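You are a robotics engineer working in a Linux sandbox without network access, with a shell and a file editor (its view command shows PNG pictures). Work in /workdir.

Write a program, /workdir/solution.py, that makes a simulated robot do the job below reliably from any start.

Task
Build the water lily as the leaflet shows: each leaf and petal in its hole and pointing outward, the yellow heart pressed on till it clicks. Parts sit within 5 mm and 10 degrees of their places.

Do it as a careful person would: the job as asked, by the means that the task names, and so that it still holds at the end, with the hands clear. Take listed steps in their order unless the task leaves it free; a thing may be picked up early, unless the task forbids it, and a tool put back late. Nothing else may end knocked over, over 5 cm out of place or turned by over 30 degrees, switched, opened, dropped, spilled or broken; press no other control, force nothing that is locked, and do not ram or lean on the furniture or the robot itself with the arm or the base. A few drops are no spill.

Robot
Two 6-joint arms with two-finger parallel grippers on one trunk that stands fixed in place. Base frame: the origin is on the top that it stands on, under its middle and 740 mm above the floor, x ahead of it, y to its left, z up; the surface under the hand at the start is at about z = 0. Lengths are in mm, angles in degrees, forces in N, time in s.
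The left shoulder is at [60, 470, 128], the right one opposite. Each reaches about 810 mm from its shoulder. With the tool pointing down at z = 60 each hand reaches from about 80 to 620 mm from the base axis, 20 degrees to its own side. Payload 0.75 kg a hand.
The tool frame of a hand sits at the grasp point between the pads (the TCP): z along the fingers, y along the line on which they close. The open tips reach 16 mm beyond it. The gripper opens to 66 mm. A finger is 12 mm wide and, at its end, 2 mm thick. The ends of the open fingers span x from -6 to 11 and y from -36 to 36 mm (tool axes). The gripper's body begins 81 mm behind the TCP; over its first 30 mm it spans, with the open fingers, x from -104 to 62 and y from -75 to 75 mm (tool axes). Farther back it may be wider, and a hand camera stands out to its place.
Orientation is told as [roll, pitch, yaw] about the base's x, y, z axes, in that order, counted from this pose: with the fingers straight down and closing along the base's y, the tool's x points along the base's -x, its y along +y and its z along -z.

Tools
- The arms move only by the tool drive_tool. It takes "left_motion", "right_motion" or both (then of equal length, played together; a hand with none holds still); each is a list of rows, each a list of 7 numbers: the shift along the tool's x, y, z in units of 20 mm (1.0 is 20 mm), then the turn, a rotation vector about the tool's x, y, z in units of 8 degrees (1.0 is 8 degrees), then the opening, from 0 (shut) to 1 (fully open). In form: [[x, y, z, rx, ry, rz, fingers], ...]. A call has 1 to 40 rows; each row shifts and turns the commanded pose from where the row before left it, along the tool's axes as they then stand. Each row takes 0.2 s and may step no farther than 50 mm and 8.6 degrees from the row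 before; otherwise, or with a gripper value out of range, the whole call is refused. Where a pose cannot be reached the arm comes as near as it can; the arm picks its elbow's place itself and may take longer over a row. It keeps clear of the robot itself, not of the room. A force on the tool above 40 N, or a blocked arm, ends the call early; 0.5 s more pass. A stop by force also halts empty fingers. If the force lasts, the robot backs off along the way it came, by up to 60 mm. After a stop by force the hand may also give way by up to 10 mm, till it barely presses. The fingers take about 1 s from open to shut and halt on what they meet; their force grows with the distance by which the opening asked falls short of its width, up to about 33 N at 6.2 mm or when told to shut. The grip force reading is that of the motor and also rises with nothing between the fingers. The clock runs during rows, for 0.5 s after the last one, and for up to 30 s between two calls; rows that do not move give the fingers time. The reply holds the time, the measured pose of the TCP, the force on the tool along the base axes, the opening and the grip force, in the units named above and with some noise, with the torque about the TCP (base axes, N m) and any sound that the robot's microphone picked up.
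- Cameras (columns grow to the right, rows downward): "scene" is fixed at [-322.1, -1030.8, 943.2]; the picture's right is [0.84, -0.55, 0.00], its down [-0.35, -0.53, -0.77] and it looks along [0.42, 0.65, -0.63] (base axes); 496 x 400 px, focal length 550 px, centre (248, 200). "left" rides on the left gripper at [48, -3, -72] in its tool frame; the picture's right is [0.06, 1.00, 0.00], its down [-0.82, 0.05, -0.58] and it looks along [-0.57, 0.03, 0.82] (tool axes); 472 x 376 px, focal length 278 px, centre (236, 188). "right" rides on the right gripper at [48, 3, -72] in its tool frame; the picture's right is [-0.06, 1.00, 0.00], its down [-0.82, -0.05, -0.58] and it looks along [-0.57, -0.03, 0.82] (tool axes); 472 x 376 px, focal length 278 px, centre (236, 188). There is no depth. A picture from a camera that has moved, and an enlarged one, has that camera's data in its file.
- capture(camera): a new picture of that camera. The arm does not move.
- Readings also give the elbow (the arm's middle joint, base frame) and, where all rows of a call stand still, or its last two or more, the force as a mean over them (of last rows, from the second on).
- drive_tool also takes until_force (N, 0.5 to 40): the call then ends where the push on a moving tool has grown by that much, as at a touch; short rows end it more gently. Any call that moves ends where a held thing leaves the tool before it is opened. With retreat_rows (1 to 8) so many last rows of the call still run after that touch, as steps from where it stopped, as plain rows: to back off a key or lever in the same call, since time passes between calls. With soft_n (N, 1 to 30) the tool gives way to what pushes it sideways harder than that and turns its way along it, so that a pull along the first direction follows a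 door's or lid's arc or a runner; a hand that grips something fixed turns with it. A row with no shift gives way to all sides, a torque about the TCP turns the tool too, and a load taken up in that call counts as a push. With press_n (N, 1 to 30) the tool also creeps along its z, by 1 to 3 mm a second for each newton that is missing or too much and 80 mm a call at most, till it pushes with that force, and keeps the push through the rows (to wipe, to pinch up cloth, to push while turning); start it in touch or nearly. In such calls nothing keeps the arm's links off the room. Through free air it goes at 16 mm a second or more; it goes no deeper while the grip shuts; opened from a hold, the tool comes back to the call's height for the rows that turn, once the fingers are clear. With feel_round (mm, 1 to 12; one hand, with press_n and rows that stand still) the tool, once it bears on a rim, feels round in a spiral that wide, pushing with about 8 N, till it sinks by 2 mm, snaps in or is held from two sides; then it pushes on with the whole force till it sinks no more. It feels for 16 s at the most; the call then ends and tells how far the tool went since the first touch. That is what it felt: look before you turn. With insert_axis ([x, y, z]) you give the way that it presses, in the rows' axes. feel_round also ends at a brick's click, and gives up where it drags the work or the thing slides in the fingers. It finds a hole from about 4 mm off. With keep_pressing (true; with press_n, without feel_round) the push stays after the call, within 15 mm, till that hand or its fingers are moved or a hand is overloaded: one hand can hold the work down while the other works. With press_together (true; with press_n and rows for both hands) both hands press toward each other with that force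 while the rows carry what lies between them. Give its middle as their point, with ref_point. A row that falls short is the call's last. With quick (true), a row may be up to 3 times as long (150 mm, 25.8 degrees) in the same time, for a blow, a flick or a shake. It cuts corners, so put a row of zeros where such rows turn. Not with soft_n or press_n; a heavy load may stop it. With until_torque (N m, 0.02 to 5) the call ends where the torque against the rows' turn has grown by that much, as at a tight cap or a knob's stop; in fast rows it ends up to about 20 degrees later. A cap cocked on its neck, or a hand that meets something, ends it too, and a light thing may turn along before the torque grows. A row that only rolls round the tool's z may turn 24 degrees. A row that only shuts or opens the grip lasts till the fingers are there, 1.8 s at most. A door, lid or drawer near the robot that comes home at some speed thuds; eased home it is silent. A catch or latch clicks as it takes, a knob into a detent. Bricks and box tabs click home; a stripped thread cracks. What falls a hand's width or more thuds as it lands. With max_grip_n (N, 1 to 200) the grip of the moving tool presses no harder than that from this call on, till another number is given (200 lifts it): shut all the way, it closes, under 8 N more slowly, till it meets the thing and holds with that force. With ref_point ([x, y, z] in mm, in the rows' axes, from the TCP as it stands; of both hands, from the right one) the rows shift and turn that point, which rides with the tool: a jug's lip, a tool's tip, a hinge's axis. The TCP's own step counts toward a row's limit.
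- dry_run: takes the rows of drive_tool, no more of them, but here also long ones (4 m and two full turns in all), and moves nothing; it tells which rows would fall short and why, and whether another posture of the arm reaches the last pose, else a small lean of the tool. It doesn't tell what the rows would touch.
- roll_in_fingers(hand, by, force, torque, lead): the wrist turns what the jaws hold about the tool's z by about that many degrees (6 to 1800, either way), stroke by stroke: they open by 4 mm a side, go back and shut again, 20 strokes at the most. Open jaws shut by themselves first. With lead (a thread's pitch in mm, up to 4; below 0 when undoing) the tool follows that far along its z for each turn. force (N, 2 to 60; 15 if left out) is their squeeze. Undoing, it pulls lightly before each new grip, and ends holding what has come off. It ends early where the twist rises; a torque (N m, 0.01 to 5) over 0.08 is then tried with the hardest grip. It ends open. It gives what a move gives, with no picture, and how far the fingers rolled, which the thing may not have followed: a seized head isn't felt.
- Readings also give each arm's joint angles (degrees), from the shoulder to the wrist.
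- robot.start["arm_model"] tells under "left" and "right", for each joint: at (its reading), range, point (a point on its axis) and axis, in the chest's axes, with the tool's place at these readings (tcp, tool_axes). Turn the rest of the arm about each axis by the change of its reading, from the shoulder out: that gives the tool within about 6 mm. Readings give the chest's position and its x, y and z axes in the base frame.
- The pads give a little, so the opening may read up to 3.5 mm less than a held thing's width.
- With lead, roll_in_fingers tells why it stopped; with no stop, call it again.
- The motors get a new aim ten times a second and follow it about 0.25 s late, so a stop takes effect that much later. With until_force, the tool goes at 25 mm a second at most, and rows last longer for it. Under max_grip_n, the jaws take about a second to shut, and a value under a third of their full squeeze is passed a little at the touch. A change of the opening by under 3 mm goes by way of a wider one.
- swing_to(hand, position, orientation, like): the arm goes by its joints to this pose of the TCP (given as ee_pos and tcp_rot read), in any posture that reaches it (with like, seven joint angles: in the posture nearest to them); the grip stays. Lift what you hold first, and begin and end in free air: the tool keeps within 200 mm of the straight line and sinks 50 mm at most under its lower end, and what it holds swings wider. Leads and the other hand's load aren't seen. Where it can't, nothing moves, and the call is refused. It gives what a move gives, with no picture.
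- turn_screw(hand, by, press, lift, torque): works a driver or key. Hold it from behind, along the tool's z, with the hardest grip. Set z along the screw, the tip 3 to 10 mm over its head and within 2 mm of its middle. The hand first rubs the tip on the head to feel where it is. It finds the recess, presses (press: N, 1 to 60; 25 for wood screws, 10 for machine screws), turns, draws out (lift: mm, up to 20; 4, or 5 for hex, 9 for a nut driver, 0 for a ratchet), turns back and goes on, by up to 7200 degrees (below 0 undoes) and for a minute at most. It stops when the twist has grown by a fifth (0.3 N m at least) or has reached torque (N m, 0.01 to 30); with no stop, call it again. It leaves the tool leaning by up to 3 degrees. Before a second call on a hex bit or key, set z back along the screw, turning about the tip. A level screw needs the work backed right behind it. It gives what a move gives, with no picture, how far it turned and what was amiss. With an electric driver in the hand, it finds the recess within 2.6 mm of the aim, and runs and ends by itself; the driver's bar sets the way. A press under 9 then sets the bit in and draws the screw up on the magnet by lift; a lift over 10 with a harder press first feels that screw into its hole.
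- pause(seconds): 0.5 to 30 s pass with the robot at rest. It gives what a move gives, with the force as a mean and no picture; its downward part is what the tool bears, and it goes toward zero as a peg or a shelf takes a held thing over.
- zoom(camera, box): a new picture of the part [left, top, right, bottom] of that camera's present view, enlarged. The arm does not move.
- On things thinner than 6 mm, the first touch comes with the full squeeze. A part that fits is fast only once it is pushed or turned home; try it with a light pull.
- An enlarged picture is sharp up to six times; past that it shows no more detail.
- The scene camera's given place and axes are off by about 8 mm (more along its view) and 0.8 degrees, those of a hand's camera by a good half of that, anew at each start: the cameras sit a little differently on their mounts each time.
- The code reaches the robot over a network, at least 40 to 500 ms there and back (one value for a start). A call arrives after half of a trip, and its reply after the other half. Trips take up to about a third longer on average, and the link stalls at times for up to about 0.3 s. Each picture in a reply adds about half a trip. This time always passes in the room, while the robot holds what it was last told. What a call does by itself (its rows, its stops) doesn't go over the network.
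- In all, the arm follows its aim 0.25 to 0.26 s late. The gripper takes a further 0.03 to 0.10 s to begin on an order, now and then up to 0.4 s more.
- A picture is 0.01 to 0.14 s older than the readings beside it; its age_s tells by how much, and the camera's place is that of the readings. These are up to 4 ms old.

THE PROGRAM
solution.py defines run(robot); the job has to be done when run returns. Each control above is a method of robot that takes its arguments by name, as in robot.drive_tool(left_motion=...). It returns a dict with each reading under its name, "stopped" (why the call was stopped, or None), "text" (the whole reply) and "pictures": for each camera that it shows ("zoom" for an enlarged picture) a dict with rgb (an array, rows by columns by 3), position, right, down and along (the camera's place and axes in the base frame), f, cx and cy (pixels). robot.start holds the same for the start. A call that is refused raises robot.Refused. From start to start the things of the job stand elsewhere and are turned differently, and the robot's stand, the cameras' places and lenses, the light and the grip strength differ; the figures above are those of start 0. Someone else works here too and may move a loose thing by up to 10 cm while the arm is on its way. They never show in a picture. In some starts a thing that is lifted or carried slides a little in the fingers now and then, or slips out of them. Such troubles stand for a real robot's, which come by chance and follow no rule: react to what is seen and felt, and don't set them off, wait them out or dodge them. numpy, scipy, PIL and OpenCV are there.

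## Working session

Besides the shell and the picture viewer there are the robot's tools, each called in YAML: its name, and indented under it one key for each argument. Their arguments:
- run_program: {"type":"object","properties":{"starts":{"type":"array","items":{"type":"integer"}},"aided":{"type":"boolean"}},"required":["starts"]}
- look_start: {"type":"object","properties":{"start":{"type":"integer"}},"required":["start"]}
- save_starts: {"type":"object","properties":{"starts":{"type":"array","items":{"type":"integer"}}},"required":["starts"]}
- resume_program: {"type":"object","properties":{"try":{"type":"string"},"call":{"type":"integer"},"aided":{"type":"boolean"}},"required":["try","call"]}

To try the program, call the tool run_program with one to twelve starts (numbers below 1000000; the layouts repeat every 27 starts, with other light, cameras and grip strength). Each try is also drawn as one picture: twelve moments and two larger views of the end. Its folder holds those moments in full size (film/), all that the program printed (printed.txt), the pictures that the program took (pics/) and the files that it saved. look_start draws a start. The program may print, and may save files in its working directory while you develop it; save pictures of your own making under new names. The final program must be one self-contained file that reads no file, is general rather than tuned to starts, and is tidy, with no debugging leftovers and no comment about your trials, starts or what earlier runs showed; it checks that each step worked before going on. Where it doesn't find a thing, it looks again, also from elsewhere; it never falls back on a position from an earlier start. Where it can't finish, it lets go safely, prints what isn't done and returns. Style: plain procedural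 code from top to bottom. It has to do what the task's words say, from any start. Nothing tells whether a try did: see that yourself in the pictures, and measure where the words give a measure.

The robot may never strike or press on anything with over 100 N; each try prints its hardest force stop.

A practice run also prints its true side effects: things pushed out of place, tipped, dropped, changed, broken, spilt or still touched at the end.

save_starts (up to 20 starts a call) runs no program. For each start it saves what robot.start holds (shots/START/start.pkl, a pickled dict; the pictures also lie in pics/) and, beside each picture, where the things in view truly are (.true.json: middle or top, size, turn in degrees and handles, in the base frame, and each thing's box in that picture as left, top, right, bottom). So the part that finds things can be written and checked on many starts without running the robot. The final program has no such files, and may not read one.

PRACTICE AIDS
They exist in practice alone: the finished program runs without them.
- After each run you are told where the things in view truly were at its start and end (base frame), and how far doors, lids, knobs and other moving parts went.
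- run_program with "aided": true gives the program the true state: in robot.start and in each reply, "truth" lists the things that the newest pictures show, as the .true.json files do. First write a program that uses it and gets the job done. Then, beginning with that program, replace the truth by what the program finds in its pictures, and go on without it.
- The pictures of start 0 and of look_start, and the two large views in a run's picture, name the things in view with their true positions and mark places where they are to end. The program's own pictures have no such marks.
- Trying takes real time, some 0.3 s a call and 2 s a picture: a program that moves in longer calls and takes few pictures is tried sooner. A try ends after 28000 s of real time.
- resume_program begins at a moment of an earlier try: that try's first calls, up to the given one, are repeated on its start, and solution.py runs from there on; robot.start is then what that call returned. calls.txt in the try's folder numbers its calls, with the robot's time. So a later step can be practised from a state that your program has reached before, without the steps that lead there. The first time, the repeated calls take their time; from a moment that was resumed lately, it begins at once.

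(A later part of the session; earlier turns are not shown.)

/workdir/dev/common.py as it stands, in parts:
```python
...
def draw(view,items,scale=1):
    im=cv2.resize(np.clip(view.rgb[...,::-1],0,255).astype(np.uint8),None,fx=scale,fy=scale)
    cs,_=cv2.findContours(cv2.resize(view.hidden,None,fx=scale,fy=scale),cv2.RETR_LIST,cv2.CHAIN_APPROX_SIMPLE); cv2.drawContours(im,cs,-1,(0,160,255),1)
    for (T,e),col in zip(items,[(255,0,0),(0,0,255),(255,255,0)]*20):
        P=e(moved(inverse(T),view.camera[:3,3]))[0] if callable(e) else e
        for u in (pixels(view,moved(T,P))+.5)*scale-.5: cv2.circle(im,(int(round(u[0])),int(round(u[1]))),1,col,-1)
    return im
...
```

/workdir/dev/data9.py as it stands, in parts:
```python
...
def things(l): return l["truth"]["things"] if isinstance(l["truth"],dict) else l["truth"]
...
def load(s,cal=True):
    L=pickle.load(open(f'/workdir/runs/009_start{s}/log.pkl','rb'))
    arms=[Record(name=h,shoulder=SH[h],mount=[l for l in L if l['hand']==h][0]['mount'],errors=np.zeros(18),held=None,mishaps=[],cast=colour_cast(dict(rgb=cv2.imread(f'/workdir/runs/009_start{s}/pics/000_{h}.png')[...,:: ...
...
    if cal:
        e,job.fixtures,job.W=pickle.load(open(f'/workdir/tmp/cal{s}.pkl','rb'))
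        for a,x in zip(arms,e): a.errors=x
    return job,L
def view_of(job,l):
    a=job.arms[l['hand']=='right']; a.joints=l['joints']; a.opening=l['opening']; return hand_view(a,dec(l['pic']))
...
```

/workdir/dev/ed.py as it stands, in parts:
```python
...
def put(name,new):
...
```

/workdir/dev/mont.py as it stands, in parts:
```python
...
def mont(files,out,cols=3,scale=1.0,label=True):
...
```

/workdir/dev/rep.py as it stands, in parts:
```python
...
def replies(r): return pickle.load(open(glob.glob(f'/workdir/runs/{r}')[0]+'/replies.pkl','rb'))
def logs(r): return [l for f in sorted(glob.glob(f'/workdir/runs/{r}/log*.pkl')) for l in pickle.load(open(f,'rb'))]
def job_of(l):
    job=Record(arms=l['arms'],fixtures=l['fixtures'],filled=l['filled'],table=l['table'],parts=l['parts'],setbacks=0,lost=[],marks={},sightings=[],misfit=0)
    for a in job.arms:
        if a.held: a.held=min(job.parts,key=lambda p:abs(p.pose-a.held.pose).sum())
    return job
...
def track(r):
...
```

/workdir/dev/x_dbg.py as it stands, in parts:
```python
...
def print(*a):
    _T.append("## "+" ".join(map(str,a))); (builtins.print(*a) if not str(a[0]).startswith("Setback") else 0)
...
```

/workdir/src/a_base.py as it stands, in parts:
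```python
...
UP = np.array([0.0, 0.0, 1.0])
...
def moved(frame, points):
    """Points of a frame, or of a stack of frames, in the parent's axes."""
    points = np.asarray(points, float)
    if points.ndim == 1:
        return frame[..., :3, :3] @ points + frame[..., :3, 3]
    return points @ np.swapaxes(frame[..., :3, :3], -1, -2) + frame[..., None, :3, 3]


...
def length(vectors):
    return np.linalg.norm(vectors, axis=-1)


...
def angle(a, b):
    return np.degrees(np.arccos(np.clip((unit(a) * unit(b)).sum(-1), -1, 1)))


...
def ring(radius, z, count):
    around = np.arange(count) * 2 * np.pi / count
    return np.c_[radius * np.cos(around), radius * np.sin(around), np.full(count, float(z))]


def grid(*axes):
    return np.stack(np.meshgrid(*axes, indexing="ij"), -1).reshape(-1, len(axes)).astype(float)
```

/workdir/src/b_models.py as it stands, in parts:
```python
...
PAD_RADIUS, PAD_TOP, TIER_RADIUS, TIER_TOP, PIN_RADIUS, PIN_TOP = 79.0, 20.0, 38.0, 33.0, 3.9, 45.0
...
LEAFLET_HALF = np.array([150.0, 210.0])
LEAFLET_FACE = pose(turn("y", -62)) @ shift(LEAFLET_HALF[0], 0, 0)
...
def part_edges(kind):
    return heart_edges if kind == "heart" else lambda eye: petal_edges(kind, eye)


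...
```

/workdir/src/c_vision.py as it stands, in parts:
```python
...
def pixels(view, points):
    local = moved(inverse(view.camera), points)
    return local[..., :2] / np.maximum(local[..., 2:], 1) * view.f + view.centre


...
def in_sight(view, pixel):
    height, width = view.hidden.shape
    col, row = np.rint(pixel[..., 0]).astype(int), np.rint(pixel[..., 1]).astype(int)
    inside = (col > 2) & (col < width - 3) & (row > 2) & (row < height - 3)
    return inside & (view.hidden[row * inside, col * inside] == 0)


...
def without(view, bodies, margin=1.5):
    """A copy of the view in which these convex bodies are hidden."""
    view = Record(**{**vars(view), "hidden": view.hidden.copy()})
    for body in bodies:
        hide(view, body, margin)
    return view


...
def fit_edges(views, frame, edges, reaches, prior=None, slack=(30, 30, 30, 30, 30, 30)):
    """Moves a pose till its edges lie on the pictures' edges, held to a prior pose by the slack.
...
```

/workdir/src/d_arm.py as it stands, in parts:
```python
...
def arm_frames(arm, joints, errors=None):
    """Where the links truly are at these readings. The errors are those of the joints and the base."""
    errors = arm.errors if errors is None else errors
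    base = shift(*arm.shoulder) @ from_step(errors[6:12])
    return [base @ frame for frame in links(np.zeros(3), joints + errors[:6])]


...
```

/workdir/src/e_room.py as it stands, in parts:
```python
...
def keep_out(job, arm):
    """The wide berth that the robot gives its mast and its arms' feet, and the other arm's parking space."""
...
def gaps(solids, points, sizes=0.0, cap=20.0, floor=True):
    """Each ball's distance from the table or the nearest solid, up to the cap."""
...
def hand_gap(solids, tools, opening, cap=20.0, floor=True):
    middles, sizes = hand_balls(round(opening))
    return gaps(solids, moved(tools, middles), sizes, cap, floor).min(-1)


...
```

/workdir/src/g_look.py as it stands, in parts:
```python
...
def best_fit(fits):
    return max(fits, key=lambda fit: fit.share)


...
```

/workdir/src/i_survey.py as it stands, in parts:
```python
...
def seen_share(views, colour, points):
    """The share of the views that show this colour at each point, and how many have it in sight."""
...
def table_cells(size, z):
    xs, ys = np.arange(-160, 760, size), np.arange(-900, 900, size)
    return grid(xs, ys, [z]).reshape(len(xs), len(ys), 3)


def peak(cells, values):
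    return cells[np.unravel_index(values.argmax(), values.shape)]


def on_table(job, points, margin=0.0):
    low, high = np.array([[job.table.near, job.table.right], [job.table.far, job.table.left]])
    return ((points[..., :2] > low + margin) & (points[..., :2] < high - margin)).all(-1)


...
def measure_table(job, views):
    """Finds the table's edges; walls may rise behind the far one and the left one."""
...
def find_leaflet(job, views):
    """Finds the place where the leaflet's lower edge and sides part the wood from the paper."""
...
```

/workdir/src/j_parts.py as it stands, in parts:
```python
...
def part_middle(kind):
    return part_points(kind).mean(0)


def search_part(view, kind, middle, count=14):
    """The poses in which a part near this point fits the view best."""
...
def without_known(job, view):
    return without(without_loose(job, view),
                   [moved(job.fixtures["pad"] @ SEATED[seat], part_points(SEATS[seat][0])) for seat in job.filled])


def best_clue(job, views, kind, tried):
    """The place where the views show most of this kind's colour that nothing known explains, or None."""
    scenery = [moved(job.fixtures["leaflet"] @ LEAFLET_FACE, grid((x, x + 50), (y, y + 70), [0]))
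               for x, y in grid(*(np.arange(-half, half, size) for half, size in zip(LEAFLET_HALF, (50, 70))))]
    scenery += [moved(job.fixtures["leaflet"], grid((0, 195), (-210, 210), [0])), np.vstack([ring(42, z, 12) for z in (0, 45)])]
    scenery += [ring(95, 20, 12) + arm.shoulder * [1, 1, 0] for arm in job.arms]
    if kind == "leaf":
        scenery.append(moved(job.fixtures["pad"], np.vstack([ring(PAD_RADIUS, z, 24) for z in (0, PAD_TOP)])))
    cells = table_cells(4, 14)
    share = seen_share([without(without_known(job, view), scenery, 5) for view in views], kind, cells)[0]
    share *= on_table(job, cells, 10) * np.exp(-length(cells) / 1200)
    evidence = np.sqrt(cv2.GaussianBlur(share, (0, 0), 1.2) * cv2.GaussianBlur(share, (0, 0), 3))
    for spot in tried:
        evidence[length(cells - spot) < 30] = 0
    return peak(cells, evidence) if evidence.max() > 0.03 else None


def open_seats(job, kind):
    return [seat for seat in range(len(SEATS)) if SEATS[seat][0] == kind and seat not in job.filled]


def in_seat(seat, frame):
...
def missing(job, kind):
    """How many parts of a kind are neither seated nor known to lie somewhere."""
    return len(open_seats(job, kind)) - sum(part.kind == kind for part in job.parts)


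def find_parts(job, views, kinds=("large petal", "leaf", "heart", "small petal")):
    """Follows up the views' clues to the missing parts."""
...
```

View /workdir/tmp/m.png

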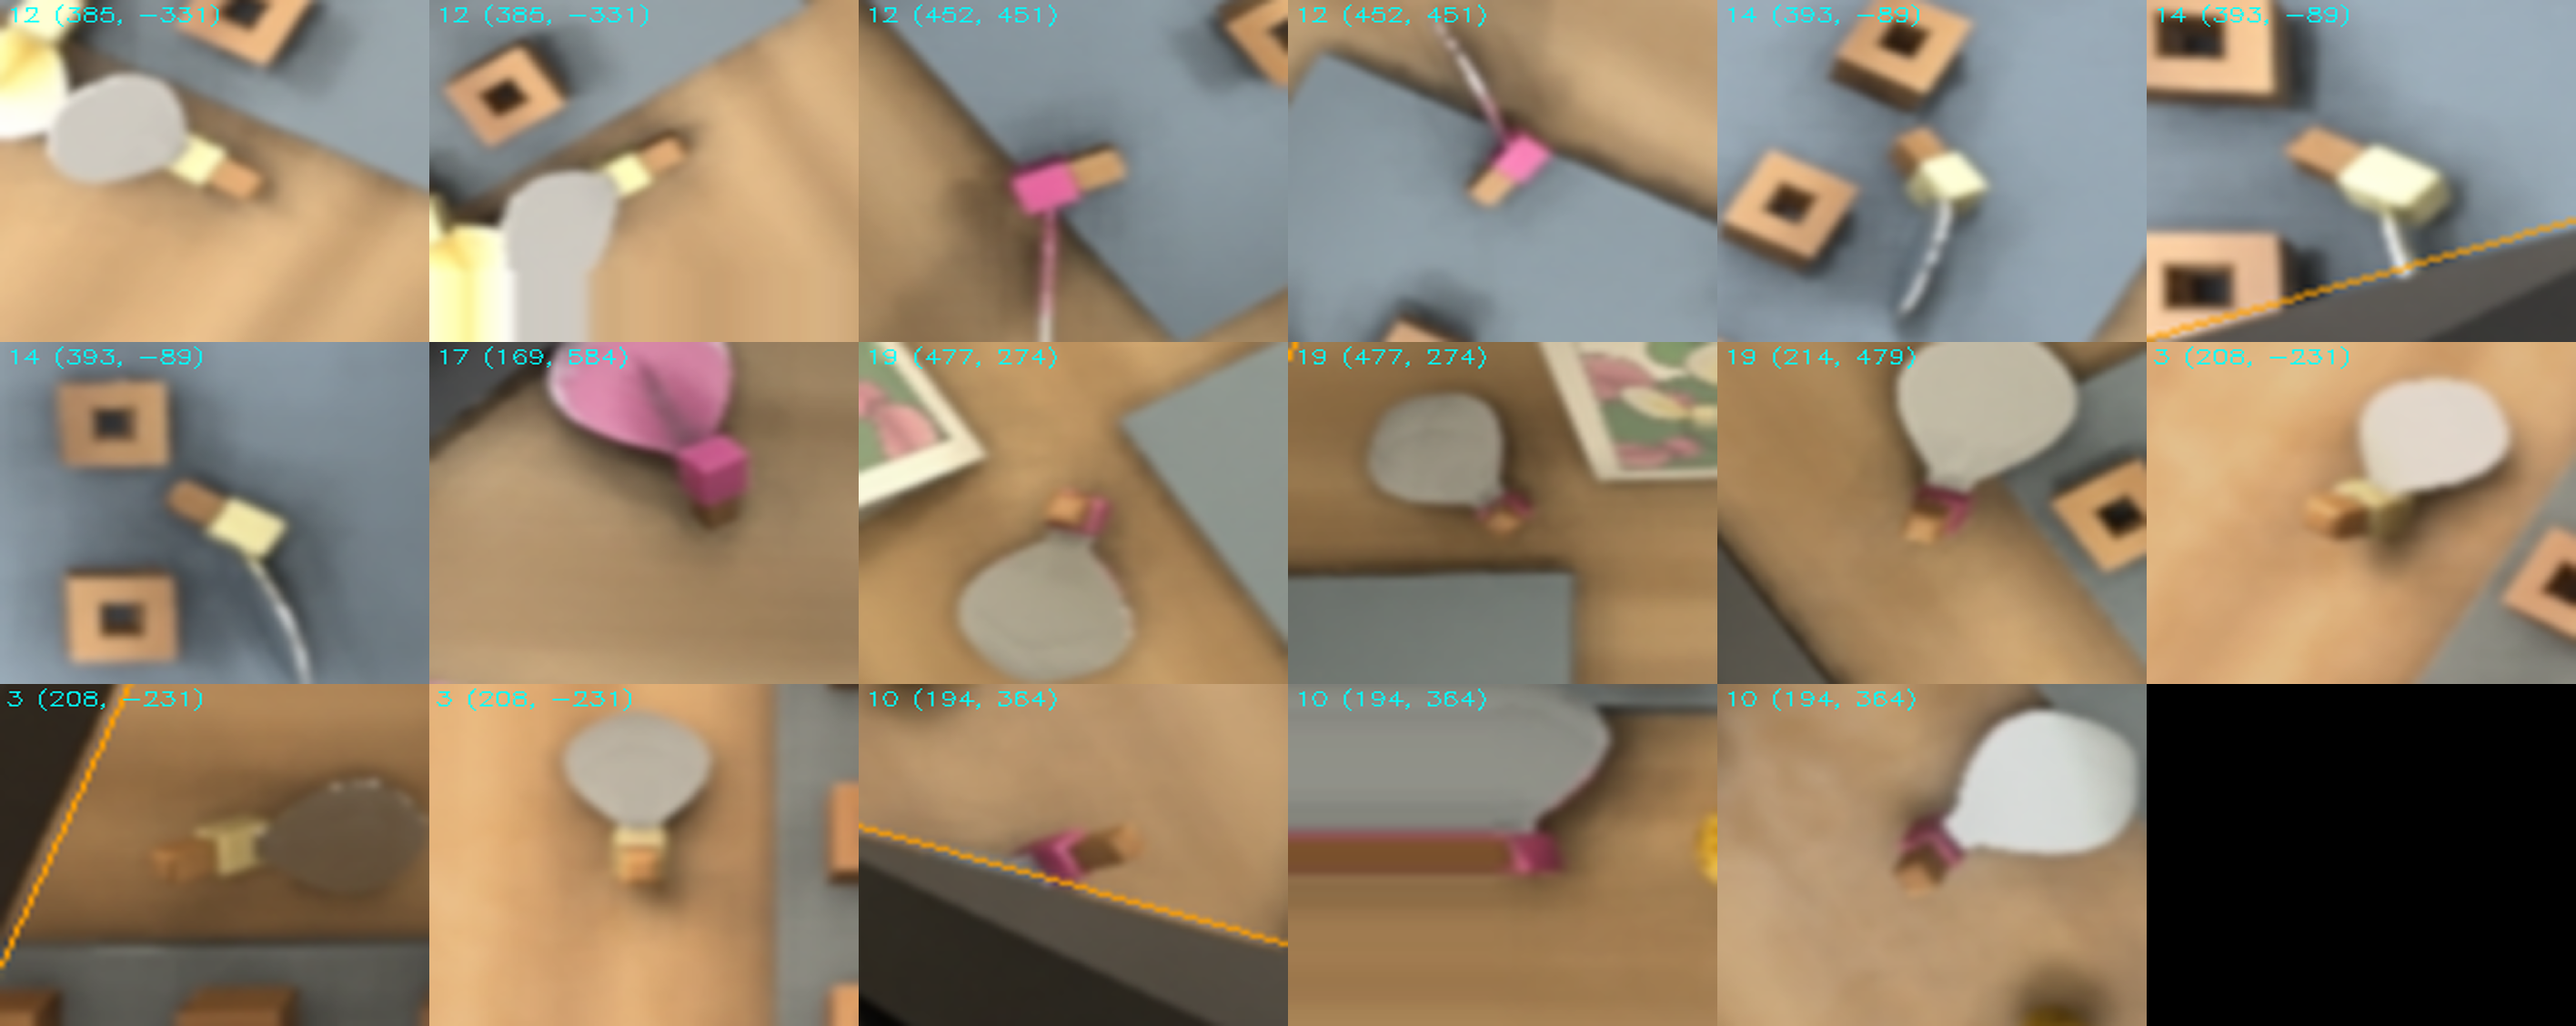

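```bash
cd /workdir/dev; cat data9.py layouts.py t_plan.py | head -120; cat ed.py; ls ../shots | tr '\n' ' '
```

```text
from common import *
def things(l): return l["truth"]["things"] if isinstance(l["truth"],dict) else l["truth"]
STARTS=(108,111,114,116,117,118,119,120,121,123,127,134)
def load(s,cal=True):
    L=pickle.load(open(f'/workdir/runs/009_start{s}/log.pkl','rb'))
    arms=[Record(name=h,shoulder=SH[h],mount=[l for l in L if l['hand']==h][0]['mount'],errors=np.zeros(18),held=None,mishaps=[],cast=colour_cast(dict(rgb=cv2.imread(f'/workdir/runs/009_start{s}/pics/000_{h}.png')[...,::-1])),opening=66) for h in SH]
    job=Record(arms=arms,sightings=[],marks={},misfit=0,fixtures={},filled=set(),lost=[],table=TABLE_CORE,parts=[])
    if cal:
        e,job.fixtures,job.W=pickle.load(open(f'/workdir/tmp/cal{s}.pkl','rb'))
        for a,x in zip(arms,e): a.errors=x
    return job,L
def view_of(job,l):
    a=job.arms[l['hand']=='right']; a.joints=l['joints']; a.opening=l['opening']; return hand_view(a,dec(l['pic']))
if __name__=="__main__":
  for s in map(int,sys.argv[1:]):
    job,L=load(s,False); T={}; o=[]; t0=time.time()
    for l in L:
        for t in things(l): T[t['name']]=t
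        if l['tag'] in('b','p'):
            name='pad' if l['tag']=='p' else 'petal board' if l['hand']=='left' else 'leaf board'
            t=T['lily pad' if name=='pad' else name]; v=view_of(job,l)
            if name in job.fixtures: f=search_fixture(v,fixture_edges(job,name),job.fixtures[name],np.arange(-8,9,4),70)
            else: f=search_fixture(v,fixture_edges(job,name),flat_pose(t['centre'][0]+15,t['centre'][1]-15,0),np.arange(0,360,5),80)
            if f.share>.55: note_sighting(job,name,v,f)
            o.append('%s%.2f/%.0f'%(l['tag'],f.share,job.misfit))
    A=np.array([T['lily pad' if n=='pad' else n]['centre'][:2] for n in job.fixtures]); B=np.array([f[:2,3] for f in job.fixtures.values()])
    r=least_squares(lambda x:(moved(flat_pose(*x),np.c_[A,0*A[:,0]])[:,:2]-B).ravel(),np.zeros(3))
    print(s,' '.join(o),len({id(x.mark) for x in job.sightings}),r.x,abs(r.fun).max().round(1),round(time.time()-t0))
    pickle.dump(([a.errors for a in job.arms],job.fixtures,flat_pose(*r.x)),open(f'/workdir/tmp/cal{s}.pkl','wb'))
import json,glob
def truth(s):
    T={}
    for f in glob.glob(f'/workdir/shots/{s}/pics/*.true.json'):
        for t in json.load(open(f))['things']: T[(t['name'],tuple(t['centre']))]=t
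    return sorted(T.values(),key=lambda t:t['name'])
if __name__=="__main__":
  for s in range(29):
    o=[]
    for t in truth(s):
        n={'lily pad':'PAD','lily leaf':'f','large petal':'L','small petal':'s','lily heart':'H','petal board':'PB','leaf board':'LB'}.get(t['name'])
        if n:
            std={'f':20,'L':39,'s':60}.get(n,0)
            o.append(f"{n}{t['centre'][0]:.0f},{t['centre'][1]:.0f}"+(f"/{t['tilt']}z{t['centre'][2]:.0f}" if abs(t['tilt']-std)>3 else ''))
    print(s,' '.join(o))
from data9 import *
for s in map(int,sys.argv[1:]):
    job,L=load(s); vs=[view_of(job,l) for l in L if l['tag']=='survey']; measure_table(job,vs); find_leaflet(job,vs)
    job.parts=[Record(kind=k,pose=T) for k,_,T,_,_ in pickle.load(open(f'../tmp/lab{s}.pkl','rb'))]; job.setbacks=0; job.dice=np.random.default_rng(0); print(s)
    for kind,*_ in STEPS:
        for n in range(9):
            if not any(p.kind==kind for p in job.parts): break
            t0=time.time()
            try: p=plan_pick(job,kind)
            except Setback as e: print(e); break
            o=seating(job,p.arm,p.part,p.grasp[None]); c=o.costs.min(); pc=reach_costs(job,p.arm,p.part,p.part.pose[None],p.grasp[None])[0,0]
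            print(' ',kind[:3],p.arm.name[0],p.part.pose[:2,3].round(),'tilt%.0f cost%.1f pick%.1f seat%.1f lean%.0f cam%.0f'%(angle(p.part.pose[:3,2],UP),p.cost,pc,c,angle(p.grasp[:3,2],-UP),np.sign(p.grasp[1,0])),'%.1fs'%(time.time()-t0),end=' ')
            if p.cost<pc+c-.01:
                r=laying_down(job,p.arm,p.part,p.grasp,resting_places(job,p.part)); up=r.pose[:3,:3]@turn('x',RESTING_TILT[kind])@UP
                print('RELAY',r.pose[:3,3].round(),'tip',angle(up,UP).round()); p.part.pose=set_down(p.part,pose(aligning(up,UP)@r.pose[:3,:3],r.pose[:3,3]),0)
            else: seat=o.seats[o.costs.argmin()]; print(seat); job.filled.add(seat); forget(job,p.part)
        job.filled|={i for i,(k,f) in enumerate(SEATS) if k==kind}
import glob,re
def _files(): return sorted(glob.glob('/workdir/src/*.py'))
def sub(a,b):
    hits=[f for f in _files() if a in open(f).read()]; assert len(hits)==1,(a,hits)
    t=open(hits[0]).read(); assert t.count(a)==1,(a,t.count(a)); open(hits[0],'w').write(t.replace(a,b))
def _span(name):
    for f in _files():
        t=open(f).read(); m=re.search(r'^(@lru_cache\n)?def %s\(.*?(?=\n\n\n|\s*\Z)'%name,t,re.S|re.M)
        if m: return f,t,m
    raise KeyError(name)
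def put(name,new):
    f,t,m=_span(name); open(f,'w').write(re.sub(r'\n{4,}','\n\n\n',t[:m.start()]+new.strip('\n')+t[m.end():]))
def after(name,new):
    f,t,m=_span(name); open(f,'w').write(t[:m.end()]+'\n\n\n'+new.strip('\n')+t[m.end():])
if __name__=="__main__":
    import sys
    for n in sys.argv[1:]: print(_span(n)[2].group(0)+'\n')
0 1 10 11 12 13 14 15 16 17 18 19 2 20 21 22 23 24 25 26 27 28 3 4 5 54 6 7 8 9 
```

```bash
cd /workdir/dev; cat > clues.py <<'E'
from rep import *
import data9
LATE={'012_start12':[207,215],'012_start14':[281],'012_start17':[275],'012_start19':[175,240],'012_start3':[288],'012_start10':[122]}
def build():
    D={}
    for d in sorted(glob.glob('/workdir/runs/01[02]_*')):
        r=d.split('/')[-1]; L=logs(r)
        l=[x for x in L if 'inspect' in x['text']][0]; k=[x for x in L if 'PICK' in x['text']][0]
        job=job_of(l); job.parts=[]
        P=[(p.kind,p.pose) for p in k['parts']]+[(' '.join(L[i]['text'].split()[4:6]),L[i]['fit'].pose) for i in LATE.get(r,[])]
        D[r]=(job,[dict(hand=v['hand'],joints=v['joints'],opening=66,pic=v['pic']) for v in L[0]['views']],P)
    for s in data9.STARTS:
        job,L=data9.load(s); S=[dict(hand=l['hand'],joints=l['joints'],opening=l['opening'],pic=l['pic']) for l in L if l['tag']=='survey']
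        vs=[data9.view_of(job,l) for l in S]; measure_table(job,vs); find_leaflet(job,vs)
        D[f'009_{s}']=(job,S,[(k,T) for k,_,T,_,_ in pickle.load(open(f'../tmp/lab{s}.pkl','rb'))])
    pickle.dump(D,open('../tmp/clues.pkl','wb'))
if __name__=="__main__":
    if not os.path.exists('../tmp/clues.pkl'): build()
    D=pickle.load(open('../tmp/clues.pkl','rb')); tot=0
    for r,(job,S,P) in list(D.items())[int(sys.argv[1])::2]:
        job.blanks=[]
        V=[data9.view_of(job,l) for l in S]; out=[]; P=list(P); log=[]
        def inspect(job,kind,spot):
            c=[i for i,(k,T) in enumerate(P) if k==kind and length(moved(T,part_middle(k))[:2]-spot[:2])<36]
            if c: k,T=P.pop(c[0]); job.parts.append(Record(kind=k,pose=T)); log.append(kind[0:2].upper()); return True
            log.append(f'{kind[:2]}({spot[0]:.0f},{spot[1]:.0f})')
        import common; common.inspect=inspect
        find_parts(job,V)
        print(r[:4]+r[9:] if r[1]=='1' else r,len(job.parts)+len(P),' '.join(x for x in log if '(' in x),'MISSED' if P else '',[(k[:2],T[:2,3].round().tolist()) for k,T in P] or '')
E
python clues.py 0 ; python clues.py 1
```

```text
010_1 14 sm(632,708)  
010_22 14   
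012_0 14 la(628,-716) la(600,-760)  
012_11 14   
012_14 14 sm(580,-412) sm(592,-460) sm(280,-552) sm(568,-440) sm(388,-552)  
012_19 14 la(620,-504) la(656,-500) la(672,-552) la(608,-532) la(680,-520) la(620,-560) la(648,-572) sm(244,500) sm(500,292) sm(576,-504) sm(236,468) sm(648,-516) MISSED [('la', [477.0, 274.0]), ('la', [214.0, 479.0])]
012_26 14 sm(572,-520) sm(620,-528)  
012_6 14   
009_108 10 la(308,280) la(276,276) la(336,268) la(320,308) le(220,-220) le(220,-188) le(224,-252) sm(188,-572) sm(324,-536) sm(568,-720) sm(584,-692) sm(192,40) sm(88,-372) sm(24,-568)  
009_114 9 la(176,312) la(452,396) la(180,344) la(632,-588) la(660,-604) la(628,-556) la(424,408) le(352,-244) le(380,-232) le(324,-256) sm(184,-112) sm(584,-560) sm(332,-448) sm(584,-608) sm(152,516) sm(304,-436) sm(212,-100)  
009_117 9 la(168,380) la(156,592) la(160,560) la(552,-488) la(200,384) la(148,356) la(140,392) le(152,184) le(164,156) le(140,212) sm(168,-236) sm(288,-316) sm(-20,164) sm(520,-460) sm(532,-512) sm(-32,44) sm(-12,244)  
009_119 10 la(-4,300) la(572,-568) la(636,-588) la(24,312) la(608,-600) la(588,-536) le(252,-348) le(264,-376) le(240,-320) sm(-8,156) sm(140,44) sm(324,-468) sm(40,152) sm(-8,188) sm(120,4) sm(0,124)  
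009_121 9 la(92,224) la(116,204) la(628,-636) la(628,-604) la(64,236) la(68,204) le(304,-504) le(300,-472) le(304,-536) le(276,-516) sm(344,80) sm(232,-248) sm(312,-316) sm(136,404) sm(580,-624) sm(588,-664) sm(28,-568) sm(32,40)  
009_127 9 la(328,320) la(404,464) la(316,348) la(376,476) la(356,308) la(612,-560) la(316,292) la(416,436) le(320,-84) le(324,-52) le(308,-112) sm(500,296) sm(300,-356) sm(416,-260) sm(576,-520) sm(32,568) sm(288,-328) sm(84,568) MISSED [('la', [476.0, 274.0])]
010_2 11 la(404,324) la(564,-492) la(544,-524) la(576,-560) la(616,-516) la(392,296) sm(-64,164) sm(-100,144) sm(-60,196) sm(464,-80) sm(296,-328) sm(-84,12) sm(-100,-460)  
010_23 14   
012_10 14 la(612,-448) la(668,-440) la(668,-492) la(636,-500) la(640,-428) la(688,-464) sm(224,356) MISSED [('la', [194.0, 364.0])]
012_12 14 la(612,-528) la(680,-512) la(628,-556) la(660,-560) la(656,-492) la(688,-544) sm(580,-500) sm(112,388) sm(660,-540) sm(656,-508) sm(600,-476) sm(-52,-452) MISSED [('sm', [385.0, -331.0]), ('la', [452.0, 451.0])]
012_17 14 sm(160,444) sm(48,-16)  
012_25 14   
012_3 14 sm(252,220) sm(200,260) sm(248,152) sm(100,332) sm(252,188) sm(96,248) MISSED [('sm', [208.0, -231.0])]
012_8 14   
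009_111 9 la(156,200) la(260,504) la(288,492) la(188,200) la(144,172) la(248,532) la(128,212) le(268,80) le(124,-288) le(256,52) le(92,-284) le(156,-288) le(280,108) he(328,172) he(272,-376) sm(268,-376) sm(296,-348) sm(580,-548) sm(152,508) sm(160,476) sm(572,-516) sm(596,-576) MISSED [('sm', [205.0, -233.0])]
009_116 11 la(308,492) la(560,-544) la(304,460) la(576,-572) la(288,516) la(320,520) le(168,-284) le(148,-308) le(188,-260) sm(276,-140) sm(528,-504) sm(264,-112) sm(28,-568) sm(516,-532) sm(24,-104)  
009_118 8 la(464,412) la(464,504) la(444,388) la(436,492) la(492,492) la(476,532) la(476,440) le(216,-372) le(244,-360) le(184,-372) le(204,-400) sm(520,-92) sm(220,32) sm(184,72) sm(472,-72) sm(448,-336) sm(224,68) sm(324,12) sm(372,16)  
009_120 10 la(484,352) la(456,364) la(496,324) la(496,380) le(428,-160) le(452,-180) le(408,-136) sm(208,144) sm(580,-548) sm(324,-304) sm(32,568) sm(32,-568) sm(156,-496) sm(568,-520)  
009_123 8 la(168,348) la(224,448) la(464,332) la(452,304) la(188,324) la(220,480) la(180,376) la(140,360) le(356,112) le(452,-224) le(464,-252) le(360,80) le(356,144) le(452,-192) sm(136,-104) sm(572,-524) sm(580,-564) sm(28,568) sm(164,-120) sm(-32,40)  
009_134 8 la(304,344) la(132,328) la(284,368) la(144,300) la(316,316) la(104,340) la(144,356) le(300,-236) le(428,-168) le(460,-168) le(304,-204) le(296,-268) le(396,-168) le(548,-340) sm(436,-20) sm(596,-560) sm(180,60) sm(412,-40) sm(236,36) sm(-44,300) sm(180,92) MISSED [('sm', [202.0, -163.0])]
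```

```bash
cd /workdir/dev; cat > t2.py <<'E'
from clues import *
D=pickle.load(open('../tmp/clues.pkl','rb'))
cases=[('012_start19',(620,-504)),('012_start10',(612,-448)),('012_start3',(252,220)),('012_start14',(280,-552)),('012_start14',(580,-412)),('009_120',(32,568)),('010_start2',(-64,164)),('012_start17',(160,444)),('012_start12',(112,388)),('009_117',(-20,164)),('012_start3',(100,332)),('009_127',(576,-520))]
ims=[]
for r,p in cases:
    job,S,P=D[r]; V=[data9.view_of(job,l) for l in S]
    V=[v for v in V if in_sight(v,pixels(v,np.array([*p,15.])))]
    v=min(V,key=lambda v:length(pixels(v,np.array([*p,15.]))-v.centre)); u=pixels(v,np.array([*p,15.]))
    im=draw(v,[]); cv2.circle(im,tuple(map(int,u)),10,(0,0,255),1)
    cv2.putText(im,f'{r} {p}',(3,14),0,0.45,(255,255,0),1); ims.append(im)
mont(ims,'/workdir/tmp/m.png',4,.75)
E
python t2.py; cat mont.py
```

```text
import sys,cv2,numpy as np,os
def mont(files,out,cols=3,scale=1.0,label=True):
    ims=[]
    for f in files:
        im=cv2.imread(f) if isinstance(f,str) else f.copy()
        im=cv2.resize(im,(int(472*scale),int(376*scale)),interpolation=cv2.INTER_AREA if scale<1 else cv2.INTER_CUBIC)
        if label and isinstance(f,str): cv2.putText(im,os.path.basename(f)[:-4],(3,14),0,0.45,(255,255,0),1)
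        ims.append(im)
    while len(ims)%cols: ims.append(np.zeros_like(ims[0]))
    cv2.imwrite(out,np.vstack([np.hstack(ims[i:i+cols]) for i in range(0,len(ims),cols)]))
if __name__=="__main__":
    mont(sys.argv[4:],sys.argv[1],int(sys.argv[2]),float(sys.argv[3]))
```

View /workdir/tmp/m.png

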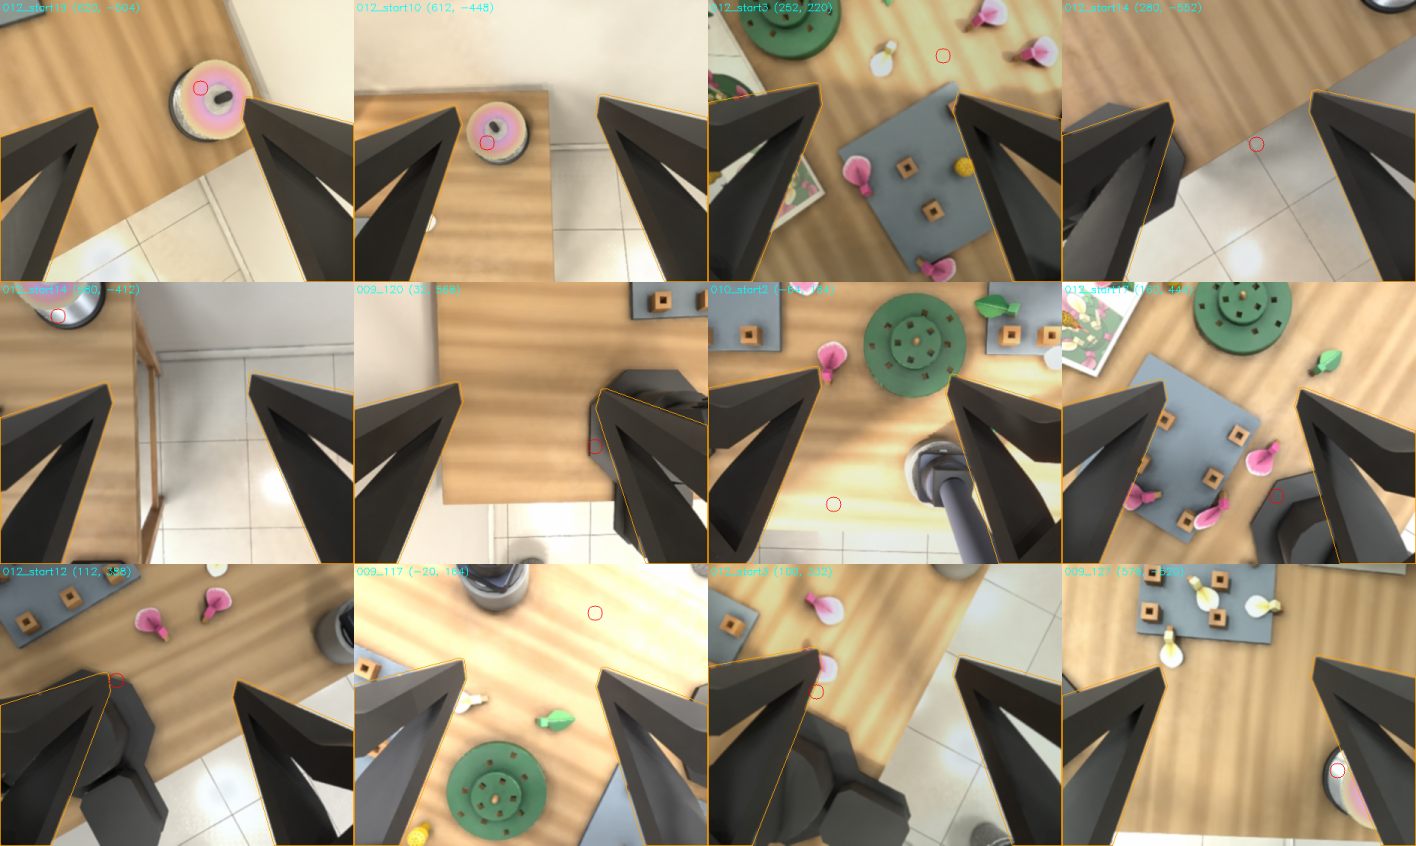

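```bash
cd /workdir; grep -E "inspect large.*\[1[5-9][0-9]\. 5[5-9]" runs/012_start17/trace.txt | cut -c1-100; grep -A17 "snap" runs/012_start3/trace.txt | tail -15 | cut -c1-90;  grep "seated [012] " runs/012_start1[49]/trace.txt | awk 'NR%40<3' | cut -c12-110 | head -20; cd dev; python - <<'E'
from rep import *
L=pickle.load(open('/workdir/runs/012_start17/log00.pkl','rb')); print(L[30]['table'])
E
```

```text
229 c564 t1272 inspect large petal 0.85/75 [169. 583. 12.] tilt 39
237 c621 t1429 inspect large petal 0.86/75 [169. 583. 12.] tilt 39
245 c685 t1594 inspect large petal 0.85/75 [169. 583. 12.] tilt 39
253 c755 t1770 inspect large petal 0.84/75 [169. 584. 12.] tilt 39
261 c807 t1915 inspect large petal 0.86/75 [169. 584. 12.] tilt 39
266 c819 t1946 inspect large petal 0.85/75 [169. 583. 12.] tilt 39
269 c865 t2069 inspect large petal 0.84/75 [169. 584. 12.] tilt 39
274 c877 t2104 inspect large petal 0.85/76 [169. 584. 12.] tilt 39
275 c879 t2107 inspect large petal 0.82/147 [169. 584. 12.] tilt 39
359 c780 t1774 pad after 0.76/142 [ 0.1 0.3 -0.1 -0.1 -0.2 0.1]
360 c780 t1774 seated 0 0.14/26 [ 0. 0.1 0.8 -0. 0. -0.1]
361 c780 t1774 seated 1 0.68/60 [-0. 0.3 -0. -1.3 0.1 0.2]
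362 c780 t1774 seated 2 0.54/47 [ 0. 0.1 0.1 -0.4 -0.1 -0. ]
363 c780 t1774 seated 3 0.96/57 [-0.1 -0.1 0.9 0.6 -0.3 -0.2]
364 c780 t1774 seated 4 0.88/65 [ 0.1 -0. 0.9 -0.2 0.1 -0.1]
365 c780 t1774 seated 5 0.82/43 [ 0.1 -0.1 0.6 -0. 0.3 0.2]
366 c780 t1774 seated 6 0.89/65 [ 0.1 -0.1 0.9 0.1 0.2 0.1]
367 c780 t1774 seated 7 0.94/54 [ 0. -0. 0.9 0.4 0.1 0.1]
368 c780 t1774 seated 8 0.88/52 [ 0.2 -0.6 1.3 1. 0.3 0.1]
369 c780 t1774 seated 9 0.92/51 [ 0.1 -0.4 1.4 1.8 0.1 -0.1]
370 c780 t1774 seated 10 0.88/51 [-0. -0.5 0.9 1.6 -0.2 0. ]
371 c780 t1774 seated 11 0.88/51 [ 0.1 -0.5 0.6 1.1 -0.3 0.6]
372 c780 t1774 seated 12 0.89/52 [-0.1 -0.5 1.2 0.9 -0.1 0.4]
373 c780 t1774 seated 13 0.98/50 [-0. 0. 2.3 -0.1 -0. -0. ]
art14/trace.txt:68 c188 t529 seated 1 0.88/60 [-0.1 -0.1 -0.7 1.7 -0.2 -0.2]
art14/trace.txt:84 c217 t596 seated 0 0.94/57 [-0.2 0.2 -0.9 -0.2 0.7 0. ]
art14/trace.txt:582 c905 t2206 seated 0 0.63/59 [-0. 0.1 -0.1 -0.4 -0. 0. ]
art14/trace.txt:583 c905 t2206 seated 1 0.40/30 [-0.1 0.1 1.1 -0.5 -0.1 0.4]
art14/trace.txt:584 c905 t2206 seated 2 0.64/60 [ 0.1 0.1 -0.3 -0.4 0.1 -0.2]
art14/trace.txt:804 c983 t2414 seated 1 0.41/30 [-0.1 0.1 0.9 -0.3 -0. 0.2]
art14/trace.txt:805 c983 t2414 seated 2 0.65/60 [ 0.2 0.1 -0.4 -0.4 0.1 -0.2]
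art14/trace.txt:820 c989 t2431 seated 0 0.62/57 [-0. 0.1 -0.2 -0.3 0. 0. ]
art14/trace.txt:1026 c1061 t2628 seated 2 0.67/60 [ 0.1 0.2 0. -1. 0.2 -0.2]
art14/trace.txt:1041 c1067 t2643 seated 0 0.63/60 [-0. 0.1 -0.3 -0.2 -0. 0. ]
art14/trace.txt:1042 c1067 t2643 seated 1 0.36/29 [-0.1 0.1 1.3 -0.5 -0.1 0.3]
art14/trace.txt:1262 c1145 t2855 seated 0 0.62/57 [ 0. -0. -0.4 0.1 0.1 0.1]
art14/trace.txt:1263 c1145 t2855 seated 1 0.38/30 [-0.1 0.1 1. -0.4 -0.1 0.4]
art14/trace.txt:1264 c1145 t2855 seated 2 0.65/60 [ 0.1 0.1 -0.4 -0.3 0.1 -0.2]
art14/trace.txt:1484 c1223 t3063 seated 1 0.31/27 [-0.1 0.1 1.3 -0.4 -0.1 0.3]
art14/trace.txt:1485 c1223 t3063 seated 2 0.62/60 [ 0.1 0.1 -0.4 -0.2 0.1 -0.3]
art14/trace.txt:1500 c1229 t3080 seated 0 0.62/56 [ 0. -0. -0.3 -0. 0.1 0. ]
art19/trace.txt:540 c932 t2325 seated 2 0.34/32 [-0.1 0. 0.7 -0.2 -0.1 0.4]
art19/trace.txt:555 c938 t2338 seated 0 0.62/60 [ 0. 0.1 -0.2 -0.3 0.1 0.1]
art19/trace.txt:556 c938 t2338 seated 1 0.70/59 [-0.1 0.1 -0.1 -0.7 -0.1 0.1]
namespace(near=np.float64(-60.0), far=np.float64(730.0), right=-570, left=np.float64(890.0))
```

```bash
cd /workdir/dev; cat > t1.py <<'E'
from rep import *
import re
np.set_printoptions(precision=0,suppress=True,linewidth=200)
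for d in sorted(glob.glob('/workdir/runs/01[012]_*')):
    r=d.split('/')[-1]
    if not os.path.exists(d+'/replies.pkl'): continue
    try: T=track(r)
    except Exception as e: print(r,e); continue
    l=pickle.load(open(d+'/log00.pkl','rb'))[-1]; job=job_of(l)
    for i,h,Q,q,o,rows in T:
        m=[str(b) for a,b in o.items() if 'out of reach' in a]+([o['stopped']] if o['stopped'] and 'held thing' not in o['stopped'] else [])
        if m and 'joint 4, 6' not in m[0]:
            a=job.arms[h=='right']; a.held=None; a.errors=a.errors*0; a.opening=o[h+'_opening']; n=int(re.search(r'row (\d+)',m[0])[1])
            F=arm_frames(a,q); K=keep_out(job,a)
            print(r[:3],r[9:],i,h[0],q,np.array(o[h+'_ee_pos']),'lean%.0f open%.0f'%(angle(F[-1][:3,2],-UP),a.opening),'hand%.0f/%.0f fore%.0f'%(hand_gap(K,F[-1],31,60,False),hand_gap(K,F[-1],66,60,False),gaps(K,moved(F[3],grid(np.arange(-300,1,20),[0],[0])),40,60,False).min()),n,len(Q),m[0][-32:])
T=track('012_start10')
for i,h,Q,q,o,rows in T:
    if 412<=i<=420: print(i,h,len(Q),Q[-1],q,np.round(o[h+'_ee_pos']),o[h+'_opening'],o[h+'_wrist_force'],o['stopped'],o.get('heard'))
E
python t1.py | cut -c1-230
```

```text
010 2 131 r [ 98.  47.  40.  25.  72. 119.] [-104.  146.  135.] lean33 open66 hand15/15 fore-11 22 25 short by 6.0 mm and 0.0 degrees)
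010 2 336 r [ 30. -68. 127. -15.  87.   4.] [ 181. -458.  290.] lean36 open66 hand60/60 fore60 6 40 hort by 11.0 mm and 5.0 degrees)
010 2 573 l [-29. -69. 130.  14.  86.  -7.] [180. 459. 273.] lean36 open66 hand60/60 fore60 5 40 short by 4.0 mm and 2.0 degrees)
010 23 475 r [ 21. -15. 155.  44.  50.  55.] [ 181. -311.   33.] lean32 open22 hand1/1 fore37 3 8 short by 6.0 mm and 0.0 degrees)
010 23 483 r [ 21. -14. 154.  43.  51.  56.] [ 180. -312.   31.] lean32 open22 hand1/1 fore41 2 8 short by 4.0 mm and 0.0 degrees)
010 23 491 r [ 21. -14. 155.  42.  51.  55.] [ 180. -313.   32.] lean32 open23 hand1/1 fore40 3 8 short by 6.0 mm and 0.0 degrees)
012 10 373 l [-59. -44. 160.  20.  49. -76.] [187. 358.  71.] lean23 open31 hand-3/-3 fore55 6 11 hort by 14.0 mm and 5.0 degrees)
012 10 381 l [-45. -32. 155.   6.  50. -53.] [188. 364.  51.] lean8 open31 hand1/0 fore49 7 10 short by 5.0 mm and 1.0 degrees)
012 10 389 l [-62. -51. 161.  21.  48. 101.] [184. 352.  82.] lean28 open31 hand-2/-2 fore59 7 13 hort by 14.0 mm and 5.0 degrees)
012 10 397 l [-48. -40. 157.   7.  50. 124.] [186. 359.  67.] lean14 open31 hand8/6 fore60 5 10 short by 4.0 mm and 1.0 degrees)
012 10 420 l [  -3.  -10.  139.   27.   87. -150.] [197. 554. 100.] lean44 open66 hand26/15 fore60 6 24 ded pose is now the measured one
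012 17 357 l [-13. -39. 153. -14.  57. -85.] [209. 396.  80.] lean14 open31 hand1/1 fore60 3 8 hort by 10.0 mm and 3.0 degrees)
012 19 597 l [  9. -42. 158.  -2.  50. -31.] [222. 489.  66.] lean15 open31 hand6/3 fore59 18 22 hort by 10.0 mm and 3.0 degrees)
012 25 416 l [ 61. -12. 148. -31.  65. 146.] [214. 556.  49.] lean33 open46 hand13/4 fore60 7 11 hort by 11.0 mm and 3.0 degrees)
012 25 424 l [ 54. -20. 151. -26.  58. -44.] [215. 557.  50.] lean23 open46 hand9/1 fore57 12 16 hort by 10.0 mm and 3.0 degrees)
012 3 685 l [-101.   33.   55.   50.   69.  -98.] [  93. -134.  240.] lean54 open31 hand-13/-13 fore-15 31 40 hort by 34.0 mm and 4.0 degrees)
012 3 691 l [-101.   33.   55.   50.   69.  -98.] [  92. -133.  244.] lean54 open31 hand-14/-14 fore-15 31 40 hort by 30.0 mm and 4.0 degrees)
012 3 697 l [-101.   33.   55.   50.   69.  -99.] [  93. -134.  239.] lean54 open31 hand-14/-14 fore-15 31 40 hort by 32.0 mm and 4.0 degrees)
012 6 219 r [ 94.  56.  49. -60.  83. -74.] [195. 108.  67.] lean60 open22 hand18/18 fore-16 4 7 short by 3.0 mm and 0.0 degrees)
012 6 221 r [ 94.  54.  48. -60.  84. -75.] [188. 113.  90.] lean59 open22 hand28/28 fore-15 2 7 short by 6.0 mm and 0.0 degrees)
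012 6 223 r [ 95.  53.  47. -60.  85. -75.] [180. 115. 111.] lean59 open22 hand27/27 fore-15 2 7 short by 7.0 mm and 0.0 degrees)
012 6 225 r [ 96.  51.  46. -60.  85. -75.] [173. 118. 132.] lean59 open22 hand26/26 fore-15 2 7 short by 7.0 mm and 0.0 degrees)
012 8 551 l [ -96.   41.   61.   51.   67. -105.] [ 140. -130.  125.] lean49 open31 hand5/5 fore-8 18 29 short by 8.0 mm and 3.0 degrees)
412 left 8 [-38. -44. 151.  -2.  54. 140.] [-37. -44. 151.  -2.  54. 140.] [203. 352. 106.] 12.0 [1.3, 0.3, -0.6] None None
414 left 40 [-16. -24. 142.  30.  83. -86.] [-16. -24. 142.  30.  83. -85.] [219. 527. 121.] 12.0 [-0.9, -0.2, -0.6] None None
415 left 21 [  -9.    7.  138.   40.   92. -155.] [  -9.    8.  138.   40.   91. -155.] [218. 574.  88.] 12.0 [-0.6, -0.2, 0.4] None None
416 left 8 [  -9.   12.  138.   40.   88. -159.] [  -9.   13.  138.   40.   87. -159.] [218. 575.  63.] 12.0 [-0.2, -0.7, 2.9] None None
417 left 3 [  -9.   12.  138.   40.   88. -159.] [  -9.   13.  139.   40.   87. -159.] [218. 575.  63.] 22.2 [-0.3, -0.1, 0.1] None None
418 left 7 [ -13.   12.  135.   37.   92. -158.] [ -13.   13.  135.   37.   91. -157.] [229. 555.  73.] 22.2 [-0.7, 0.0, -1.7] None None
419 left 7 [ -13.    2.  135.   37.   92. -157.] [ -12.    3.  135.   37.   92. -157.] [236. 554.  99.] 22.2 [0.6, -0.5, -1.0] None None
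420 left 24 [  60.  -43.  151.  -39.   59. -101.] [  -3.  -10.  139.   27.   87. -150.] [197. 554. 100.] 65.5 [-1.4, 1.2, 0.6] stopped in row 6 (left hand): the arm was blocked (arm near the robot's body); the commanded pose is no
```

```bash
cd /workdir/dev; cp -r ../src ../tmp/src_012; cat > e1.py <<'E'
from ed import *
put('best_clue','''
def best_clue(job, views, kind, tried):
    """The place where the views show most of this kind's colour that nothing known explains, or None."""
    scenery = [moved(job.fixtures["leaflet"] @ LEAFLET_FACE, grid((x, x + 50), (y, y + 70), [0]))
               for x, y in grid(*(np.arange(-half, half, size) for half, size in zip(LEAFLET_HALF, (50, 70))))]
    scenery += [moved(job.fixtures["leaflet"], grid((0, 195), (-210, 210), [0])), np.vstack([ring(42, z, 12) for z in (0, 45)])]
    if kind == "small petal":
        scenery += [ring(100, 20, 12) + arm.shoulder * [1, 1, 0] for arm in job.arms]
    if kind == "leaf":
        scenery.append(moved(job.fixtures["pad"], np.vstack([ring(PAD_RADIUS, z, 24) for z in (0, PAD_TOP)])))
    cells = table_cells(3, 14)
    share = seen_share([without(without_known(job, view), scenery, 5) for view in views], kind, cells)[0]
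    share *= on_table(job, cells, 10) * np.exp(-length(cells) / 1200)
    evidence = np.sqrt(cv2.GaussianBlur(share, (0, 0), 1.3) * cv2.GaussianBlur(share, (0, 0), 3.5))
    evidence[evidence < 0.015] = 0
    for spot in job.blanks:
        evidence *= 1 - 0.8 * np.exp(-np.square(length(cells - spot) / 70))
    for spot in tried:
        evidence[length(cells - spot) < 25] = 0
    return peak(cells, evidence) if evidence.any() else None
''')
put('find_parts','''
def find_parts(job, views, kinds=("large petal", "leaf", "heart", "small petal"), patience=16):
    """Follows up the views' clues to the missing parts; places that showed nothing count less from then on."""
    for kind in kinds:
        tried = []
        for _ in range(missing(job, kind) + patience):
            spot = best_clue(job, views, kind, tried) if missing(job, kind) > 0 else None
            if spot is None:
                break
            tried.append(spot)
            if not inspect(job, kind, spot):
                job.blanks.append(spot)
''')
E
python e1.py
python - <<'E'
import re
t=open('clues.py').read()
t=t.replace("""D[f'009_{s}']=(job,S,[(k,T) for k,_,T,_,_ in pickle.load(open(f'../tmp/lab{s}.pkl','rb'))])""","""P=[(k,T) for k,_,T,_,_ in pickle.load(open(f'../tmp/lab{s}.pkl','rb'))]
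        N={'lily leaf':'leaf','large petal':'large petal','small petal':'small petal','lily heart':'heart'}
        for l in L:
            if l['tag']!='survey': continue
            for t in data9.things(l):
                k=N.get(t['name'])
                if not k: continue
                c=moved(job.W,np.array(t['centre'],float))
                if any(kk==k and length(moved(T,part_middle(k))[:2]-c[:2])<24 for kk,T in P): continue
                V=[v for v in vs if in_sight(v,pixels(v,c))]
                if not V: continue
                v=max(V,key=lambda v:in_sight(v,pixels(v,c+ring(35,0,12))).sum()-length(v.camera[:3,3]-c)/100)
                f=best_fit(fit_edges(V,g.pose,part_edges(k),(4,3,2,1),g.pose,(5,5,3,20,20,20)) for g in search_part(v,k,c)[:3]); P.append((k,f.pose))
        D[f'009_{s}']=(job,S,P)""")
t=t.replace("sorted(glob.glob('/workdir/runs/01[02]_*')):","sorted(set(glob.glob('/workdir/runs/01[02]_*'))-{'/workdir/runs/010_start2'}):")
open('clues.py','w').write(t)
E
rm ../tmp/clues.pkl; python clues.py 0 > ../tmp/c0.txt; python clues.py 1 > ../tmp/c1.txt; cat ../tmp/c[01].txt
```

```text
010_1 14   
010_23 14   
012_10 14 la(620,-438) la(662,-498)  
012_12 14 la(614,-534) sm(125,-390)  
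012_17 14 sm(50,-12)  
012_25 14   
012_3 14 sm(251,219) sm(98,333) sm(50,-6) sm(200,276) sm(2,321) sm(248,138) sm(98,246)  
012_8 14   
009_111 14 he(326,171) sm(581,-549) sm(296,-345) sm(158,510) sm(161,-318) sm(41,30) sm(335,-477) sm(152,-417) sm(251,117) sm(224,-153) sm(359,-345) sm(164,447)  
009_116 14   
009_118 14 sm(521,-93) sm(182,69) sm(326,12) sm(-49,192) sm(161,-441) sm(179,162)  
009_120 14 sm(578,-543)  
009_123 14 sm(572,-525) sm(-34,39) sm(26,570)  
009_134 13 le(551,-342) le(548,279) sm(596,-561) sm(179,60) sm(-43,300) sm(323,-24) sm(47,129) sm(626,288) sm(239,33)  
010_22 14   
012_0 14 la(599,-747)  
012_11 14   
012_14 14 sm(584,-411) sm(278,-552) sm(389,-552)  
012_19 14 la(626,-501) la(671,-558) la(605,-540) la(674,-507) la(635,-570)  
012_26 14   
012_6 14   
009_108 14 sm(566,-720)  
009_114 14 sm(581,-561)  
009_117 14 sm(-22,162)  
009_119 14 sm(-7,159)  
009_121 14   
009_127 14 la(614,-564)  
```

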